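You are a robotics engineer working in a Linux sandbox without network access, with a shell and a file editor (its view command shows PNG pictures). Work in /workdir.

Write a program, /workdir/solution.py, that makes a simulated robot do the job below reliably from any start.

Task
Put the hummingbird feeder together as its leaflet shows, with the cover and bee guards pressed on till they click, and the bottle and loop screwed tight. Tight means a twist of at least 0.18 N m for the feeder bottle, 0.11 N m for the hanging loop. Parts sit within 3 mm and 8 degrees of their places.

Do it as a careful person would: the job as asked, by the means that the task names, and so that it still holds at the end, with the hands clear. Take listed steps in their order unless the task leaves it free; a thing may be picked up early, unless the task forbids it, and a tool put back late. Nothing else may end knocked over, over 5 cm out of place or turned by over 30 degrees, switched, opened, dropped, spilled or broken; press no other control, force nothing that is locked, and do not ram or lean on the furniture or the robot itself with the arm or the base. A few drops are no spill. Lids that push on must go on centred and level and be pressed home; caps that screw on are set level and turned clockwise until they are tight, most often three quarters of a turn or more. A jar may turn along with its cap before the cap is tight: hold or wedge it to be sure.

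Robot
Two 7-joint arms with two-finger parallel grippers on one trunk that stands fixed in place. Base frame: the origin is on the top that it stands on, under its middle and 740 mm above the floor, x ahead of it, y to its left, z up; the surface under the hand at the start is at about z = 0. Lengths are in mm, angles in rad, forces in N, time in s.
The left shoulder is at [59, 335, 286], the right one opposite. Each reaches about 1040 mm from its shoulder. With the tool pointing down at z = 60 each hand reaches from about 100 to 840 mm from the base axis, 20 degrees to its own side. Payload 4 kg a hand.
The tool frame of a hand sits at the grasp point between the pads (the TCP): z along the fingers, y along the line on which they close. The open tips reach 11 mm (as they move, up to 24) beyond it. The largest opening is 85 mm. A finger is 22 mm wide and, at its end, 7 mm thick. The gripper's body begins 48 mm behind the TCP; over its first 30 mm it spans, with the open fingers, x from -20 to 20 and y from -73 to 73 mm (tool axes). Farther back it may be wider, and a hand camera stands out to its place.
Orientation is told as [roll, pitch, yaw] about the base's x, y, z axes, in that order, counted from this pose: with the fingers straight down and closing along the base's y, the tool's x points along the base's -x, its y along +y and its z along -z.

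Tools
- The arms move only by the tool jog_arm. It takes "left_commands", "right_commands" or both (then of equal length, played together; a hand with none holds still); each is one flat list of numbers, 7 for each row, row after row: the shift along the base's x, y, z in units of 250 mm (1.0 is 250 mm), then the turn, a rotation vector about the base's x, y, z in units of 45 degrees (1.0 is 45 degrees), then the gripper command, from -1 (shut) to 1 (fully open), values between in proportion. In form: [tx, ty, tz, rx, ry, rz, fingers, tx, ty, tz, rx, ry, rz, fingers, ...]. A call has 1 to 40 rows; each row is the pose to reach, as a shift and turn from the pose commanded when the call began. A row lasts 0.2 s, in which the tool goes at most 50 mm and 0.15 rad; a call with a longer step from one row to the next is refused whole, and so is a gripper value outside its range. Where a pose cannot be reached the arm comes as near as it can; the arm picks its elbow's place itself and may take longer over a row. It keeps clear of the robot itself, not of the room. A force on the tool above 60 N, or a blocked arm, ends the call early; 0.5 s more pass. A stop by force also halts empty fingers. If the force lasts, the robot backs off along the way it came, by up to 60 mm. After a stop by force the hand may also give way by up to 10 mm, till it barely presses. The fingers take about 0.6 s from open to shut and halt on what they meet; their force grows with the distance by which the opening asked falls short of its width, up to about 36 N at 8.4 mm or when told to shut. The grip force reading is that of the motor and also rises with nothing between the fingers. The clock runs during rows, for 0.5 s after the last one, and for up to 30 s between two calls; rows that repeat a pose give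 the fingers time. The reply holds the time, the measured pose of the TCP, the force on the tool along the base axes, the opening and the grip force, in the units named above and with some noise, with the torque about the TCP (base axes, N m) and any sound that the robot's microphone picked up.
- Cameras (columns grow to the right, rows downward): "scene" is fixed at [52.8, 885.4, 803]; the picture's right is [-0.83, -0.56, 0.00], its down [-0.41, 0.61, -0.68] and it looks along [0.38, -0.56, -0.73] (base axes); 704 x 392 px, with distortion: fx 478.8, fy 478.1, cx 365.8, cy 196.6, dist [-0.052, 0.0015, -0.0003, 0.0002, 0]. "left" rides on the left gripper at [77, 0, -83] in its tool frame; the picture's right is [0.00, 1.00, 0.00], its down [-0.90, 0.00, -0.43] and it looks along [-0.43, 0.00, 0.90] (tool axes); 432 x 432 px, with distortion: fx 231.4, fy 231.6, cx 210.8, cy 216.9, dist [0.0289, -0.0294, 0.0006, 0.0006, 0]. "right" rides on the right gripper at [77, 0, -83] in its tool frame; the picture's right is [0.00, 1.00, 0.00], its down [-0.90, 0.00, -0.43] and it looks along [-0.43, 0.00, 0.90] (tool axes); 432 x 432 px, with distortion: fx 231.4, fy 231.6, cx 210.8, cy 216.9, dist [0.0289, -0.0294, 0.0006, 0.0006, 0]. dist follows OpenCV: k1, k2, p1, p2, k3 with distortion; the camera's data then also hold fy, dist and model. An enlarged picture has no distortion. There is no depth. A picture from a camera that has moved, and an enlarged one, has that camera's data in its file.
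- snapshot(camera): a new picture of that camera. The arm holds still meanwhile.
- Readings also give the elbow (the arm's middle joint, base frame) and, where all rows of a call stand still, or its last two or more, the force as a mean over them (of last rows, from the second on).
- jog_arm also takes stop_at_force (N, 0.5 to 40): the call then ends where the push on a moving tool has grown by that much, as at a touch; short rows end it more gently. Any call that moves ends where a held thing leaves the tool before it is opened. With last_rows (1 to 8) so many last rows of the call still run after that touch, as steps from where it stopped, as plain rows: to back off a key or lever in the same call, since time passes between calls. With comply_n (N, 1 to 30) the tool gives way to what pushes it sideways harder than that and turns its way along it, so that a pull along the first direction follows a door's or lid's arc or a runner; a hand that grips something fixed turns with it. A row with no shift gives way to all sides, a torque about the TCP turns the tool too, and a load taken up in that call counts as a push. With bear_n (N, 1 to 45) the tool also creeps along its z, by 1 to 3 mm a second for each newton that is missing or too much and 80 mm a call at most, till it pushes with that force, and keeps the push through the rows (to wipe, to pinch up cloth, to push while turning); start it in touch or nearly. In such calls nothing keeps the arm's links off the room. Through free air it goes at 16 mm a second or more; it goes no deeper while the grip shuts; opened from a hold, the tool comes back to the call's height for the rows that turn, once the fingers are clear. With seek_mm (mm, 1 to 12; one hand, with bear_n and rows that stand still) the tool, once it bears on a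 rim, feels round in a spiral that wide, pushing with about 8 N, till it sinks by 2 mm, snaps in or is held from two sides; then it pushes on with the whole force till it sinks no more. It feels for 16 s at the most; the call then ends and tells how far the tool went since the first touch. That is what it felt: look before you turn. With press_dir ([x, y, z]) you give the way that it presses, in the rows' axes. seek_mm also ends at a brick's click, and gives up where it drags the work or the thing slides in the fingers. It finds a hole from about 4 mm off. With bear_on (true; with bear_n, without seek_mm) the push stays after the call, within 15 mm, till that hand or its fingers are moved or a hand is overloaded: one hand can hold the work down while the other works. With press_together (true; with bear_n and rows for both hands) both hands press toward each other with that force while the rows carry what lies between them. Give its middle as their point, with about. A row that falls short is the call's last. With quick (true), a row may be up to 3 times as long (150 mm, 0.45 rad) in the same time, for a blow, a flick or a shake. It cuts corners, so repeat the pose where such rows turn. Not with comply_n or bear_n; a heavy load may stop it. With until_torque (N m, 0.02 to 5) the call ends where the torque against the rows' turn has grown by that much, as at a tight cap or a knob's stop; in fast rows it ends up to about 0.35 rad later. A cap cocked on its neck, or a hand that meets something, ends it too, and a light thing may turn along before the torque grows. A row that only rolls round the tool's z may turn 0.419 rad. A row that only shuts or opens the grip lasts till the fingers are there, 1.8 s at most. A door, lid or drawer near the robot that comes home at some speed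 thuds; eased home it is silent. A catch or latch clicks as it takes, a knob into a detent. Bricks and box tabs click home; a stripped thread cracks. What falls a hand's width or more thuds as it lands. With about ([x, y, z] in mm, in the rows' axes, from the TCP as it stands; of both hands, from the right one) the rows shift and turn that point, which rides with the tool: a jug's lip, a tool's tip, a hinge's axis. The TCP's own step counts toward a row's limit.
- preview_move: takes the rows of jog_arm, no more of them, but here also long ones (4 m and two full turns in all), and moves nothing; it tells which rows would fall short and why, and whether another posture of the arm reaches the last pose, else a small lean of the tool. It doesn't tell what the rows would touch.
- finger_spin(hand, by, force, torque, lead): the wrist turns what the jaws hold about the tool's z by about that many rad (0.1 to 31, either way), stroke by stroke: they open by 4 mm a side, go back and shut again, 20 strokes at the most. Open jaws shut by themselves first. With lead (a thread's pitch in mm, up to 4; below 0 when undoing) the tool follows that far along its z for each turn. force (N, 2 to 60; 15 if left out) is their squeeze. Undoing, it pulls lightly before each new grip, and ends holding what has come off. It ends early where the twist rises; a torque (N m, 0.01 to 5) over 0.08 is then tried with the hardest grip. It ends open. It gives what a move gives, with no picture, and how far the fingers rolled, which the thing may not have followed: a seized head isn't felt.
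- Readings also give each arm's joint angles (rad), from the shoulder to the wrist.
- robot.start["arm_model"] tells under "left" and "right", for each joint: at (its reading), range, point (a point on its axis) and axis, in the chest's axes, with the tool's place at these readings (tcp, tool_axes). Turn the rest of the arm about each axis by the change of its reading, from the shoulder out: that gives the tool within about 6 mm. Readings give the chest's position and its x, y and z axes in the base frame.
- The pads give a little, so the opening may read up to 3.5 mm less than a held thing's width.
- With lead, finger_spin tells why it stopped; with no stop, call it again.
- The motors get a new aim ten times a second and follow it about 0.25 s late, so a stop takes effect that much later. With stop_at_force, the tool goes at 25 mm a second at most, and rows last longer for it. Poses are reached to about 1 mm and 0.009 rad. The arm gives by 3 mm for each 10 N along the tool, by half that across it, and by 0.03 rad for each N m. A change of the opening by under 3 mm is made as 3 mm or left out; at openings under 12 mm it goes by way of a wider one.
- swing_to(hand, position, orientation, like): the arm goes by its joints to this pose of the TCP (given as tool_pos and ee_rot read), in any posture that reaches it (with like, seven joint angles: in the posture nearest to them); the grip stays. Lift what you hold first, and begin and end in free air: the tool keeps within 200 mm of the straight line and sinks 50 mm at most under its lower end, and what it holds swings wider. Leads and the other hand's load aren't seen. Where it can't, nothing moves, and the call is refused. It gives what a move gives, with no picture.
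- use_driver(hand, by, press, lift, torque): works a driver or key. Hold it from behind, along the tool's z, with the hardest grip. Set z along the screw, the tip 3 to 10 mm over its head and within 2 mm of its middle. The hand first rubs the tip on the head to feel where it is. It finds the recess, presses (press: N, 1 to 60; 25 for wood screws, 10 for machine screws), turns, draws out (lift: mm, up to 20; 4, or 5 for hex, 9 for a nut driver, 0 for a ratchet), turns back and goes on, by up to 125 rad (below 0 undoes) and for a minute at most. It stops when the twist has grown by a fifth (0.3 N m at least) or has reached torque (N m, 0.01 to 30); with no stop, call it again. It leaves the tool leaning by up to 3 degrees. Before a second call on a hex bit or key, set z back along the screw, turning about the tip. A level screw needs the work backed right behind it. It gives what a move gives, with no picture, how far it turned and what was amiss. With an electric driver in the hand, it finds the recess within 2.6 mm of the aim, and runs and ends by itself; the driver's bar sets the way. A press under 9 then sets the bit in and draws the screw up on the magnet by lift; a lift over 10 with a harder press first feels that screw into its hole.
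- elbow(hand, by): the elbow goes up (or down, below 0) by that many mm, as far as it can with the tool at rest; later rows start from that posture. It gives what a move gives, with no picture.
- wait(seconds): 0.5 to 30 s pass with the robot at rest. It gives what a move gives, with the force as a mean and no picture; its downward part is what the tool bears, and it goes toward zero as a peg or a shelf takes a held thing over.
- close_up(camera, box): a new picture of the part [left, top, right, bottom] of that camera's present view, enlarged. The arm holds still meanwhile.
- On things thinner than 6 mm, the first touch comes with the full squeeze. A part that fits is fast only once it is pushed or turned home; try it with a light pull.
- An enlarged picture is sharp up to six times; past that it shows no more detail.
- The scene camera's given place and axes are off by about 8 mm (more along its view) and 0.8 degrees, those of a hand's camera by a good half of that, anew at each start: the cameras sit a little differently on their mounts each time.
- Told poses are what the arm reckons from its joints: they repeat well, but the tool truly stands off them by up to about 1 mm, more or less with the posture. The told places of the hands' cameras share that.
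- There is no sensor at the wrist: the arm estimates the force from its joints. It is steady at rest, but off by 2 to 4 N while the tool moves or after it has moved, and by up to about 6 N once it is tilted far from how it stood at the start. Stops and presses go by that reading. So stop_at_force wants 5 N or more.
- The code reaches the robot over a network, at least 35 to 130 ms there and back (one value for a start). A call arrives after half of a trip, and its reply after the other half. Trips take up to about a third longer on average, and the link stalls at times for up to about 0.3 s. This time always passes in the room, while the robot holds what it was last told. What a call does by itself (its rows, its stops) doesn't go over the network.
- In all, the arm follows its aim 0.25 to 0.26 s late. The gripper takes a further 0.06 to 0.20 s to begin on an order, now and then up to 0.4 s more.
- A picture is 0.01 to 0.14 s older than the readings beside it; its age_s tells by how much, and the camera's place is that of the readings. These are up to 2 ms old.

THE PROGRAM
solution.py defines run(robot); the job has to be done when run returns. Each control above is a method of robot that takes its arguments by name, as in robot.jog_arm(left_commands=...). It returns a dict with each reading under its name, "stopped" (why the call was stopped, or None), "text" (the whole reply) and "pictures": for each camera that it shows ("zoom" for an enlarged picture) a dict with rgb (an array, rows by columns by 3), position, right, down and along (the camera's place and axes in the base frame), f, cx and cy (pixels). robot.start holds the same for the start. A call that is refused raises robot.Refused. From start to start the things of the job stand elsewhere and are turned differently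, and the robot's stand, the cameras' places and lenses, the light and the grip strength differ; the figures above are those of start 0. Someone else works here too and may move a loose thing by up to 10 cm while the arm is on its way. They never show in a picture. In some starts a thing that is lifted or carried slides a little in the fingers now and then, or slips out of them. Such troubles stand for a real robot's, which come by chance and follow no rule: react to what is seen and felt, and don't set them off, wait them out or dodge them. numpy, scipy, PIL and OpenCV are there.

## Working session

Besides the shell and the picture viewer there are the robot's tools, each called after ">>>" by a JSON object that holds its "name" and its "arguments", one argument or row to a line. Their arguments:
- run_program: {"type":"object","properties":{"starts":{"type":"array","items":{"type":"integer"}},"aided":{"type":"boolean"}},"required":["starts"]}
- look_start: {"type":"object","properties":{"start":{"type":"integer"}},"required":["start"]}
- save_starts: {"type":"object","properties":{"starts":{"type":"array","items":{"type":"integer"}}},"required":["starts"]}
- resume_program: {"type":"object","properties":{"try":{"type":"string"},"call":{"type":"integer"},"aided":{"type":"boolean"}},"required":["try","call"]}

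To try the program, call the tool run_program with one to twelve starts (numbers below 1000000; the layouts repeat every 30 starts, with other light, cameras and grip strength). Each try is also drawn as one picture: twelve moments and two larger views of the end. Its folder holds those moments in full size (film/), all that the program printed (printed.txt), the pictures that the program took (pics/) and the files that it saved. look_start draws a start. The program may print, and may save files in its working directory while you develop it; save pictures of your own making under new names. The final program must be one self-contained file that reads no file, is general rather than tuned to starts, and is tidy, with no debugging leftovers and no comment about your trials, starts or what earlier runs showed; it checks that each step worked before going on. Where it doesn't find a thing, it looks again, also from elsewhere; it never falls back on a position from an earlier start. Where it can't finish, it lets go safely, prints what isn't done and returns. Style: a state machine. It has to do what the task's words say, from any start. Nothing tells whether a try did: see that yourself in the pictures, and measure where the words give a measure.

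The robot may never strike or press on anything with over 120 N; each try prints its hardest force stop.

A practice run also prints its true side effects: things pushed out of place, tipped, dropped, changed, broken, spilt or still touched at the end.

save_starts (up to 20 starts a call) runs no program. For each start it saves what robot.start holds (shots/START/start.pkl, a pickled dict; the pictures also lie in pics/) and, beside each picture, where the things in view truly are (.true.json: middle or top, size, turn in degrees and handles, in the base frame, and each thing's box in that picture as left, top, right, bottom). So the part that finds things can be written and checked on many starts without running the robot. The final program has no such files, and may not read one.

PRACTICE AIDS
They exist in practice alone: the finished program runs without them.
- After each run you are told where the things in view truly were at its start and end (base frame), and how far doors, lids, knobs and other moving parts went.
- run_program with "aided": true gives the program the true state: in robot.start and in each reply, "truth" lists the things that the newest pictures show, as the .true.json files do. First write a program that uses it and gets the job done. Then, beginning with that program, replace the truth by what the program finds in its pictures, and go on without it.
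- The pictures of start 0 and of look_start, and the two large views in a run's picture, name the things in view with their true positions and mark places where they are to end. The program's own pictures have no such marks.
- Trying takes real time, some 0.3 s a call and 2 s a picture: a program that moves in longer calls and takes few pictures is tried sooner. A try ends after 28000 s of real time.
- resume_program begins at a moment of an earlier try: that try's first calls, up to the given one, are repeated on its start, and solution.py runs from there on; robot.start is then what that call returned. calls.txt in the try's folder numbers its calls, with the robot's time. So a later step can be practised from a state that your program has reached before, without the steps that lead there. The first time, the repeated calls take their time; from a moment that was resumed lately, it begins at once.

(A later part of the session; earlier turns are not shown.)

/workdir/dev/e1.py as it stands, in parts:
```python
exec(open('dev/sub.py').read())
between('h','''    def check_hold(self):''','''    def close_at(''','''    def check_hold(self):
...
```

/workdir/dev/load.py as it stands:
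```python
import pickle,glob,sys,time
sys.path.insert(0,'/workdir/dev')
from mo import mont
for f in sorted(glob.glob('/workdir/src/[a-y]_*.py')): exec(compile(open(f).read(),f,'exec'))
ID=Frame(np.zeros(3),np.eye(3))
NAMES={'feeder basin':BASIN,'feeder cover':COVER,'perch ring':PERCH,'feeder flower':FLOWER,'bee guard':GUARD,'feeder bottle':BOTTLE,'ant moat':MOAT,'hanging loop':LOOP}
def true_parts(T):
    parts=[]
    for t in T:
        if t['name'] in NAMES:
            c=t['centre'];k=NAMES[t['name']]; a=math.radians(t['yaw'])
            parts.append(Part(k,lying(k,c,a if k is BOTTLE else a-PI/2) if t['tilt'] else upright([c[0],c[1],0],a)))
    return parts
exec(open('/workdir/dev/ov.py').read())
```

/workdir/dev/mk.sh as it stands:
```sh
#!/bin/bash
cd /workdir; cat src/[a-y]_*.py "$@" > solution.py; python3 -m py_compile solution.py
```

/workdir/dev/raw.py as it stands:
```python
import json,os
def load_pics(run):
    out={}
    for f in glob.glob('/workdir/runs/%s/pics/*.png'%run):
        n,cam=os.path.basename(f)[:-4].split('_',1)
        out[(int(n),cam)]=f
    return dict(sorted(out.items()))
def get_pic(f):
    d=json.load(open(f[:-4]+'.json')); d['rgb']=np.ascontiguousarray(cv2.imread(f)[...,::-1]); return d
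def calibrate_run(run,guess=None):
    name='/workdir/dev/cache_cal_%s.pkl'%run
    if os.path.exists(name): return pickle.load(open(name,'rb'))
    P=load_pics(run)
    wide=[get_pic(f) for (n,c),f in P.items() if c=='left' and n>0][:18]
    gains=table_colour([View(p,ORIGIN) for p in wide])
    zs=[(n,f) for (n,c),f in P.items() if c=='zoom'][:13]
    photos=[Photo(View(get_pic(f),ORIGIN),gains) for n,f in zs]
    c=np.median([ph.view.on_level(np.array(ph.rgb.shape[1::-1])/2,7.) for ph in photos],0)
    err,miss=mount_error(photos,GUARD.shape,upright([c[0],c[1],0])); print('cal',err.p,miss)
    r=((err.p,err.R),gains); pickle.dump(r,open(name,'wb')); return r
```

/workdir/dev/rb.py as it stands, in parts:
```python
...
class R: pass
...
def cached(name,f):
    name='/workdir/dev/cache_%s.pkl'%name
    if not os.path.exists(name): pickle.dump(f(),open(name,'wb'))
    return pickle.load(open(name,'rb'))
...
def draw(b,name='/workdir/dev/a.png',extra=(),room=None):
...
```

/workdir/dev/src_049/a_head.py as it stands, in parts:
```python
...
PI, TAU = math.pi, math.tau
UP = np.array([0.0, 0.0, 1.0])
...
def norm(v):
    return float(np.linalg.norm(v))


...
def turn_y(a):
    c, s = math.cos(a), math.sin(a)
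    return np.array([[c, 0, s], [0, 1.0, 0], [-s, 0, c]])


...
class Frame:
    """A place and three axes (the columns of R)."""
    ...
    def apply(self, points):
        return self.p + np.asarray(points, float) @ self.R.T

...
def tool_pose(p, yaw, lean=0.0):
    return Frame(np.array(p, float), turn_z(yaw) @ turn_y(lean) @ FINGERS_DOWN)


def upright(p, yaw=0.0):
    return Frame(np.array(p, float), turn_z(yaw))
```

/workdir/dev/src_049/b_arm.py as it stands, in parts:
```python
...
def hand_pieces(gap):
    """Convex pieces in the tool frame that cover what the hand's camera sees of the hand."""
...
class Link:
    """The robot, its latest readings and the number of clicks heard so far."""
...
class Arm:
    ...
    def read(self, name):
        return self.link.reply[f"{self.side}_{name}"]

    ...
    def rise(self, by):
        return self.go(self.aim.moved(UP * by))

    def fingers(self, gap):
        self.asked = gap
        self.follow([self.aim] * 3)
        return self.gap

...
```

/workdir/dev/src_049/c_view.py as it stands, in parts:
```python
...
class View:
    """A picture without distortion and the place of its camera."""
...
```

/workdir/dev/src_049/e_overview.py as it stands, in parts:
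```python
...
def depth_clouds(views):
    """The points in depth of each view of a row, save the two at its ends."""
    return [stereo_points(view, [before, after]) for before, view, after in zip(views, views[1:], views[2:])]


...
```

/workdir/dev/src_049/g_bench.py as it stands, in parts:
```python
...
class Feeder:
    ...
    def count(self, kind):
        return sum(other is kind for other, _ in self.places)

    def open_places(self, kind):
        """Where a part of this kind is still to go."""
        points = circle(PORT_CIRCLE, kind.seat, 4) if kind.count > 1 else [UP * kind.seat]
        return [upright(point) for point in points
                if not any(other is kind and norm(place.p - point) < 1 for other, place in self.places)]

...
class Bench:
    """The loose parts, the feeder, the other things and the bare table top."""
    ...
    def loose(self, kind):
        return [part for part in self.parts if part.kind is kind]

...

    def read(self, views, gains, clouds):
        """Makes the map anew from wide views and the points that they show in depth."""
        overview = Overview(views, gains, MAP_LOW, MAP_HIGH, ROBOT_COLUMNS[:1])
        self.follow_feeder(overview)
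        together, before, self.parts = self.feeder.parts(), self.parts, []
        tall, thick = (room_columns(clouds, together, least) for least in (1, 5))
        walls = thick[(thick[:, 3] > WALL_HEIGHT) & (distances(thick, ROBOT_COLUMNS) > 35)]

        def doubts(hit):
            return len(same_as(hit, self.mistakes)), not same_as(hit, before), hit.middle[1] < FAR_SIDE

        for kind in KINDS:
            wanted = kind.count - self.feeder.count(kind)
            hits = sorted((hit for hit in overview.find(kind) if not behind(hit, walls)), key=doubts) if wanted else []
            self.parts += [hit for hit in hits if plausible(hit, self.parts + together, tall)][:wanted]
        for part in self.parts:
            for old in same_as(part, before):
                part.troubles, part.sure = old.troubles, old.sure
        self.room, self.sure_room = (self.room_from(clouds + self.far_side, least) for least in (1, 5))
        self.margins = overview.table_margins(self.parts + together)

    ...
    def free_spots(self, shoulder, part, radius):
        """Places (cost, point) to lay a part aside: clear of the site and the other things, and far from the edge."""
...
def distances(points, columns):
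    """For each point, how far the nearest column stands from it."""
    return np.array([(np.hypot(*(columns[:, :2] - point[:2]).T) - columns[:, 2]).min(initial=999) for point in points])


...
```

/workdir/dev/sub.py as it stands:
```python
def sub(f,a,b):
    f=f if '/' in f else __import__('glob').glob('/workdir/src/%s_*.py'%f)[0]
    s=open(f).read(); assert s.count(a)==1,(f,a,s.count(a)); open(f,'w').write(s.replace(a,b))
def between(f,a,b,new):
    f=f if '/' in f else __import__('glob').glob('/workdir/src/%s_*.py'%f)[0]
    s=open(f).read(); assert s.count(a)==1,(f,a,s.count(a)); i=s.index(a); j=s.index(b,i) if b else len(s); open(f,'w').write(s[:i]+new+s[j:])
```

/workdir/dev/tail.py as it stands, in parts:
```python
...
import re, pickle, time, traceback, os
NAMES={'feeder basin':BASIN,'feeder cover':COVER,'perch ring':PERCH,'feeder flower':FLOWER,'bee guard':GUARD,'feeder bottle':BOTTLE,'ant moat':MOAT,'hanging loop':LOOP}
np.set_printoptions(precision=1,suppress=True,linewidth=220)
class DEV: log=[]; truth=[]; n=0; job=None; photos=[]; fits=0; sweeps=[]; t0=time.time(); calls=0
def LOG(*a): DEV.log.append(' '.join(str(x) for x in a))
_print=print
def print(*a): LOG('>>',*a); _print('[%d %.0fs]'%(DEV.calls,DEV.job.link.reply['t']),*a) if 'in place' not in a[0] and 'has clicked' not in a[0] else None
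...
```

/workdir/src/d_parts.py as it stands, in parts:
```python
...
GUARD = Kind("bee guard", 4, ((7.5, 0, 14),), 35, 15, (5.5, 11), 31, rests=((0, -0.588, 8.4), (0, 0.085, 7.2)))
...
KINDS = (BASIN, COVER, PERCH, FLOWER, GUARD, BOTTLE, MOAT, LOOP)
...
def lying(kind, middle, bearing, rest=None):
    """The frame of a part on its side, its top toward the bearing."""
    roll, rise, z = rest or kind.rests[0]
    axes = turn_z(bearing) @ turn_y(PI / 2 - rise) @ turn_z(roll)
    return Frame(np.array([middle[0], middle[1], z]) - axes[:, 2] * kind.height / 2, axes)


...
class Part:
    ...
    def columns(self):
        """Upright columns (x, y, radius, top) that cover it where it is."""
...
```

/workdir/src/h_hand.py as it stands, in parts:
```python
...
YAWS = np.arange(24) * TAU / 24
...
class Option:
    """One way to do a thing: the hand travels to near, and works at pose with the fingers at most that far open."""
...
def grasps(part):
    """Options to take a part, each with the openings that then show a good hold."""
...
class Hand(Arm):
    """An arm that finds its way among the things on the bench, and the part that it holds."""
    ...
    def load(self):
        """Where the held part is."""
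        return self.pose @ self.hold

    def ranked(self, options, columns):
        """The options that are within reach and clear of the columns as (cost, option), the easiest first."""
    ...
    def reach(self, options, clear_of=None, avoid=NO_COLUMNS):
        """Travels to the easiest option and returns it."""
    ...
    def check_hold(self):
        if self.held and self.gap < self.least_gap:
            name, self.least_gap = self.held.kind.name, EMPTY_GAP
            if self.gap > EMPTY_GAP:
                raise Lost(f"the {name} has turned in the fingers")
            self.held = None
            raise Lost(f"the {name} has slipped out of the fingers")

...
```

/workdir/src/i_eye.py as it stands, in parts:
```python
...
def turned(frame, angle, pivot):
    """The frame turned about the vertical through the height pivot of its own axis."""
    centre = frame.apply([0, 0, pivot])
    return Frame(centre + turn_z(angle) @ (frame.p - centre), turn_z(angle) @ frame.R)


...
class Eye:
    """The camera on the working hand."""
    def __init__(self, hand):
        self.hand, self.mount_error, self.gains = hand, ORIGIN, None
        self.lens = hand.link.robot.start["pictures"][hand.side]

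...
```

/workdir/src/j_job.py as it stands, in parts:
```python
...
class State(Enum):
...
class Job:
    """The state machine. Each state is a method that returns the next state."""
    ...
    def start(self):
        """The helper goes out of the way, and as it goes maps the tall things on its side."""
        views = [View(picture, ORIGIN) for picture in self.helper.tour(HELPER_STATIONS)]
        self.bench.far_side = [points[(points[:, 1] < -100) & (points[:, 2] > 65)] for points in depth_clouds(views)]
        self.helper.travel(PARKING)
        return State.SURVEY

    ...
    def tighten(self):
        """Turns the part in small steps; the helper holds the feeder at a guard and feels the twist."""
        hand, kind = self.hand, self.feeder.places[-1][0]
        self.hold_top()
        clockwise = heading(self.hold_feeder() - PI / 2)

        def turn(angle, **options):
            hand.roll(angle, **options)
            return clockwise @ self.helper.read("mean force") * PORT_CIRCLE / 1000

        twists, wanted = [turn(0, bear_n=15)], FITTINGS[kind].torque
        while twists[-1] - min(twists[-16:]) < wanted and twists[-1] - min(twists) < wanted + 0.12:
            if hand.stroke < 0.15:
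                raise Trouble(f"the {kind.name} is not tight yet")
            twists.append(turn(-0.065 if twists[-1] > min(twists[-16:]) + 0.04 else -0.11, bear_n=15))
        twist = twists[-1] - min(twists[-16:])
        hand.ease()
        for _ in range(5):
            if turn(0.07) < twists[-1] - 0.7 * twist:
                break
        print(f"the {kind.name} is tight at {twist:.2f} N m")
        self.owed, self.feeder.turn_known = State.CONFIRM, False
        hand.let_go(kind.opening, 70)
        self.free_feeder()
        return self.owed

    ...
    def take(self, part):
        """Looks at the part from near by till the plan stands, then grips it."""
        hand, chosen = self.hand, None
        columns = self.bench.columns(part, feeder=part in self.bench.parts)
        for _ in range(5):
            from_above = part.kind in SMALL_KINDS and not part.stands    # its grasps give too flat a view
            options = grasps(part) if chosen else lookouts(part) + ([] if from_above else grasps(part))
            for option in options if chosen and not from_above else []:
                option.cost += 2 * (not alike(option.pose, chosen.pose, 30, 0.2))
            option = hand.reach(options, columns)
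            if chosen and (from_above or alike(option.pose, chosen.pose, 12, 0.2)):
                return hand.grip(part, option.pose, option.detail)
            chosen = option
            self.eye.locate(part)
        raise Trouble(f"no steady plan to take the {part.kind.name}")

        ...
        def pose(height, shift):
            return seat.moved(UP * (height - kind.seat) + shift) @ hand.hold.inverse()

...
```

```bash
cd /workdir && cat > /tmp/t2.py <<'EOF'
exec(open('/workdir/dev/rb.py').read()); exec(open('/workdir/dev/raw.py').read())
run='049_start102'; err,gains=calibrate_run(run); P=load_pics(run)
wide=[(n,f) for (n,c),f in P.items() if c=='left' and n>0]
groups=[]
for n,f in wide:
    if not groups or n-groups[-1][-1][0]>5: groups.append([])
    groups[-1].append((n,f))
print([(g[0][0],len(g)) for g in groups])
D=pickle.load(open('runs/047_start42/data.pkl','rb')); r=R(); r.start=D['start']; link=Link(r)
for gi in (2,3,4,5):
    g=groups[gi][:18]
    b=Bench(); f=b.feeder; f.frame=upright([391,144,0],math.radians(-29))
    for k in KINDS[:4]: f.places+=[(k,pl) for pl in f.open_places(k)]
    f.places+=[(GUARD,pl) for pl in f.open_places(GUARD)[:2]]
    views=[View(get_pic(fn),Frame(*err)) for n,fn in g]
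    clouds=cached(run+'_raw%d'%gi,lambda:depth_clouds(views[:10])+depth_clouds(views[10:]))
    b.read(views,gains,clouds); b.site=f.frame.p; h=Hand(link,'left',b)
    print([(p.kind.name,p.middle) for p in b.loose(GUARD)])
    part=min(b.loose(GUARD),key=lambda p:norm(p.middle-[529,165,7]))
    near=b.room[np.hypot(b.room[:,0]-529,b.room[:,1]-165)<36]; print(near[:,[0,1,3]].astype(int).tolist())
    for fr in (Frame(np.array([529,165,14.]),turn_y(PI)),upright([529,165,0]),lying(GUARD,(528,165),PI/2,GUARD.rests[1]),lying(GUARD,(528,165),PI,GUARD.rests[1]),lying(GUARD,(528,165),0,GUARD.rests[1]),lying(GUARD,(528,165),PI/2,GUARD.rests[0])):
        part.frame=fr; t=time.time()
        print('  ',[(round(float(c),1),round(math.degrees(o.pose.lean)),round(math.degrees(o.pose.yaw))) for c,o in itertools.islice(h.ranked(grasps(part),b.columns(part)),4)],'%.1fs'%(time.time()-t))
draw(b)
EOF
python /tmp/t2.py
```

```text
[(26, 18), (138, 18), (456, 18), (502, 18), (569, 18), (643, 18), (687, 18), (734, 18), (778, 18), (823, 18), (868, 18), (912, 18), (957, 18), (1002, 18)]
[('bee guard', array([342., 292.,   7.])), ('bee guard', array([528., 166.,   7.]))]
[[526, 186, 16], [526, 194, 16], [534, 146, 24], [534, 154, 16], [534, 162, 16], [534, 170, 16], [534, 178, 16], [534, 186, 16], [534, 194, 16], [542, 138, 24], [542, 146, 32], [542, 154, 40], [542, 162, 32], [542, 170, 32], [542, 178, 32], [542, 186, 32], [542, 194, 32], [550, 138, 40], [550, 146, 48], [550, 154, 48], [550, 162, 40], [550, 170, 40], [550, 178, 32], [550, 186, 32], [550, 194, 32], [558, 146, 56], [558, 154, 56], [558, 162, 48], [558, 170, 40], [558, 178, 32], [558, 186, 32]]
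   [] 1.3s
   [] 1.7s
   [] 1.5s
   [] 1.5s
   [] 1.5s
   [] 1.5s
[('bee guard', array([342., 292.,   7.])), ('bee guard', array([528., 166.,   7.]))]
[[534, 146, 16], [534, 154, 16], [534, 162, 16], [534, 170, 16], [534, 178, 16], [534, 186, 16], [534, 194, 16], [542, 138, 32], [542, 146, 32], [542, 154, 32], [542, 162, 24], [542, 170, 24], [542, 178, 24], [542, 186, 24], [542, 194, 24], [550, 138, 32], [550, 146, 48], [550, 154, 40], [550, 162, 40], [550, 170, 32], [550, 178, 32], [550, 186, 32], [550, 194, 32], [558, 146, 56], [558, 154, 56], [558, 162, 48], [558, 170, 48], [558, 178, 40], [558, 186, 40]]
   [] 1.5s
   [] 2.0s
   [] 1.8s
   [] 1.7s
   [] 1.7s
   [] 1.6s
[('bee guard', array([344., 302.,   7.])), ('bee guard', array([528., 166.,   7.]))]
[[518, 194, 16], [526, 186, 16], [526, 194, 24], [534, 138, 16], [534, 146, 24], [534, 154, 16], [534, 162, 16], [534, 170, 16], [534, 178, 16], [534, 186, 16], [534, 194, 24], [542, 138, 24], [542, 146, 32], [542, 154, 32], [542, 162, 24], [542, 170, 24], [542, 178, 24], [542, 186, 24], [542, 194, 24], [550, 138, 24], [550, 146, 48], [550, 154, 48], [550, 162, 48], [550, 170, 40], [550, 178, 40], [550, 186, 40], [550, 194, 40], [558, 146, 56], [558, 154, 64], [558, 162, 48], [558, 170, 40], [558, 178, 40], [558, 186, 40]]
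   [] 1.3s
   [] 1.9s
   [] 1.5s
   [] 1.6s
   [] 1.7s
   [] 1.8s
[('bee guard', array([528., 166.,   7.]))]
[[526, 194, 16], [534, 138, 16], [534, 146, 16], [534, 194, 16], [542, 138, 16], [542, 146, 32], [542, 154, 32], [542, 162, 32], [542, 170, 32], [542, 178, 32], [542, 186, 32], [542, 194, 32], [550, 138, 16], [550, 146, 48], [550, 154, 48], [550, 162, 40], [550, 170, 32], [550, 178, 32], [550, 186, 32], [550, 194, 32], [558, 146, 56], [558, 154, 56], [558, 162, 48], [558, 170, 32], [558, 178, 32], [558, 186, 32]]
   [] 1.4s
   [] 2.0s
   [] 1.7s
   [] 1.7s
   [] 1.6s
   [] 1.7s
```

```bash
cd /workdir && cat > /tmp/e3.py <<'EOF'
exec(open('dev/sub.py').read())
sub('g', """    def read(self, views, gains, clouds):
""", """    def columns_round(self, part):
        \"\"\"What the hand has to keep clear of at a part. The map swells things; after each failure it counts for less.\"\"\"
        columns = self.columns(part, feeder=part in self.parts)
        room = columns[:len(self.room)]
        room[distances(room, part.columns()) < 45, 3] -= 8 * min(part.troubles, 3) * part.sure
        return columns[columns[:, 3] > 0]

    def read(self, views, gains, clouds):
""")
sub('j', "        columns = self.bench.columns(part, feeder=part in self.bench.parts)\n        for _ in range(5):\n", "        for _ in range(5):\n")
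sub('j', "            option = hand.reach(options, columns)\n            if chosen and", "            option = hand.reach(options, self.bench.columns_round(part))\n            if chosen and")
EOF
python /tmp/e3.py; python - <<'EOF'
s=open('/tmp/t2.py').read()
s=s[:s.index("    near=b.room")]+'''    part.sure=True
    def leaf_gap(o):
        P=np.vstack([o.pose.apply(p) for p in hand_pieces(o.opening)]+[o.pose.apply(p) for p in hand_pieces(15)]); return ((535-P[:,0])*0.8+P[:,2]*0.6).min()
    for name,fr in zip('U S Ly L- L+ Cy'.split(),(Frame(np.array([529,165,14.]),turn_y(PI)),upright([527,165,0]),lying(GUARD,(530,165),PI/2,GUARD.rests[1]),lying(GUARD,(527,165),PI,GUARD.rests[1]),lying(GUARD,(528,165),0,GUARD.rests[1]),lying(GUARD,(530,165),PI/2,GUARD.rests[0]))):
        part.frame=fr
        for part.troubles in (1,2,3):
            r=[(round(float(c),1),round(math.degrees(o.pose.lean)),round(math.degrees(o.pose.yaw)),round(float(leaf_gap(o)),1)) for c,o in itertools.islice(h.ranked(grasps(part),b.columns_round(part)),3)]
            if r: break
        print('  ',name,part.troubles,r)
'''
open('/tmp/t2b.py','w').write(s)
EOF
python /tmp/t2b.py
```

```text
[(26, 18), (138, 18), (456, 18), (502, 18), (569, 18), (643, 18), (687, 18), (734, 18), (778, 18), (823, 18), (868, 18), (912, 18), (957, 18), (1002, 18)]
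[('bee guard', array([342., 292.,   7.])), ('bee guard', array([528., 166.,   7.]))]
   U 2 [(8.5, 18, 165, 2.1), (11.1, -18, -15, 2.1)]
   S 2 [(7.9, 18, 165, 3.7), (8.4, 18, 180, 7.8), (9.0, -18, 0, 7.8)]
   Ly 3 [(9.1, 26, 180, -2.1), (9.7, -26, 0, -2.1), (9.7, 18, 180, 3.4)]
   L- 2 [(9.1, 26, 180, 4.8), (9.7, -26, 0, 4.8), (10.5, 18, 165, 1.5)]
   L+ 2 [(9.1, 26, 180, 4.8), (9.7, -26, 0, 4.8), (10.5, 18, 165, 1.5)]
   Cy 3 [(5.7, 18, 180, 3.4), (6.3, 26, 180, 2.7), (6.3, -18, 0, 3.4)]
[('bee guard', array([342., 292.,   7.])), ('bee guard', array([528., 166.,   7.]))]
   U 2 [(7.1, 18, 180, 6.2), (7.7, -18, 0, 6.2), (8.1, -10, 0, 3.8)]
   S 1 [(8.4, 18, 180, 7.8), (9.0, -18, 0, 7.8), (10.4, 34, 180, 5.3)]
   Ly 2 [(10.0, 18, 180, 3.4), (10.6, -18, 0, 3.4), (10.7, -10, 0, 1.9)]
   L- 1 [(9.1, 26, 180, 4.8), (9.7, -26, 0, 4.8), (11.4, 34, 180, 5.6)]
   L+ 1 [(9.1, 26, 180, 4.8), (9.7, -26, 0, 4.8), (11.4, 34, 180, 5.6)]
   Cy 2 [(6.0, 18, 180, 3.4), (6.6, -18, 0, 3.4), (10.7, -10, 0, 1.9)]
[('bee guard', array([344., 302.,   7.])), ('bee guard', array([528., 166.,   7.]))]
   U 3 [(6.6, 18, 165, 2.1), (7.0, 18, 180, 6.2), (7.5, 18, 150, -2.3)]
   S 2 [(8.4, 18, 180, 7.8), (9.0, -18, 0, 7.8), (10.4, 34, 180, 5.3)]
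   Ly 3 [(8.9, 26, 180, -2.1), (9.5, -26, 0, -2.1), (9.7, 18, 180, 3.4)]
   L- 2 [(9.1, 26, 180, 4.8), (9.7, -26, 0, 4.8), (10.7, 18, 165, 1.5)]
   L+ 2 [(9.1, 26, 180, 4.8), (9.7, -26, 0, 4.8), (10.7, 18, 165, 1.5)]
   Cy 3 [(5.7, 18, 180, 3.4), (6.3, 26, 180, 2.7), (6.3, -18, 0, 3.4)]
[('bee guard', array([528., 166.,   7.]))]
   U 2 [(7.1, 18, 180, 6.2), (7.7, -18, 0, 6.2), (8.1, -10, 0, 3.8)]
   S 1 [(8.4, 18, 180, 7.8), (9.0, -18, 0, 7.8), (10.4, 34, 180, 5.3)]
   Ly 2 [(10.0, 18, 180, 3.4), (10.6, -18, 0, 3.4), (10.7, -10, 0, 1.9)]
   L- 1 [(9.1, 26, 180, 4.8), (9.7, -26, 0, 4.8), (10.7, 18, 165, 1.5)]
   L+ 1 [(9.1, 26, 180, 4.8), (9.7, -26, 0, 4.8), (10.7, 18, 165, 1.5)]
   Cy 2 [(6.0, 18, 180, 3.4), (6.6, -18, 0, 3.4), (10.7, -10, 0, 1.9)]
```

```bash
cd /workdir && cat > dev/tail_d.py <<'EOF'


# drop tests
import random
class H: on=True; drops=0; flips=0; rng=random.Random(1); most=7
def scene_truth(job):
    job.link.robot.snapshot(camera='scene'); return [t for t in DEV.truth if t['name']=='bee guard' and t['centre'][2]<15]
_mount=Job.mount
def mount(job):
    part,hand=job.part,job.hand
    if H.on and part.kind is GUARD and H.drops<H.most and (H.drops<2*job.feeder.count(GUARD)+2):
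        H.drops+=1; r=H.rng
        spots=job.bench.free_spots(hand.shoulder,part,40) or job.bench.free_spots(hand.shoulder,part,20)
        z=r.uniform(40,110); lean=r.uniform(-0.8,0.8); dy=r.uniform(0,TAU)
        poses=[(c,tool_pose(p+UP*z,y+dy,lean)) for c,p in spots[::7] for y in YAWS[::6]]
        o=hand.reach([Option(c,p,p,31) for c,p in poses])
        hand.fingers(31); hand.fingers(0); hand.rise(80)
        T=scene_truth(job); others=[q.middle for q in job.bench.loose(GUARD) if q is not part]
        T=[t for t in T if all(norm(np.subtract(t['centre'],m))>6 for m in others)]
        _print('  DROP',H.drops,'z %.0f lean %.1f'%(z,lean),[(t['centre'],t['tilt']) for t in T]); LOG('DROP',T)
        if len(T)==1 and H.drops%3:
            hand.held=None; part.frame=upright([T[0]['centre'][0]+r.uniform(-3,3),T[0]['centre'][1]+r.uniform(-3,3),0]); hand.fingers(31)
            return State.CHOOSE
        hand.check_hold()
    return _mount(job)
Job.mount=mount
_locate=Eye.locate
def locate(eye,part):
    _locate(eye,part)
    if part.kind is GUARD and not part.stands:
        c=[t for t in DEV.truth if t['name']=='bee guard']; t=min(c,key=lambda t:norm(np.subtract(t['centre'],part.middle)),default=None)
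        _print('    seen #%d tilt %.0f true %s'%(DEV.calls,math.degrees(math.acos(np.clip(part.frame.R[2,2],-1,1))),t and t['tilt']))
        if H.on and not part.upturned and H.flips<2 and H.drops>2*H.flips+1:
            H.flips+=1; part.frame=turned(part.frame,PI,7); _print('    (direction faked)')
Eye.locate=locate
_choose=Job.choose
def choose(job):
    if H.on and job.feeder.count(GUARD)==4 and not job.owed: return State.FINISH
    return _choose(job)
Job.choose=choose
_run0=run
def run(robot):
    b=[t['centre'] for t in robot.start['truth'] if t['name']=='feeder basin']
    H.on=not(b and min(norm(np.subtract(b[0][:2],p)) for p in ([310,202],[246,367]))<3); H.rng=random.Random(int(robot.start['pictures']['scene']['rgb'].sum()))
    _run0(robot)
EOF
dev/mk.sh dev/tail.py dev/tail_d.py
```

```text
(no output)
```

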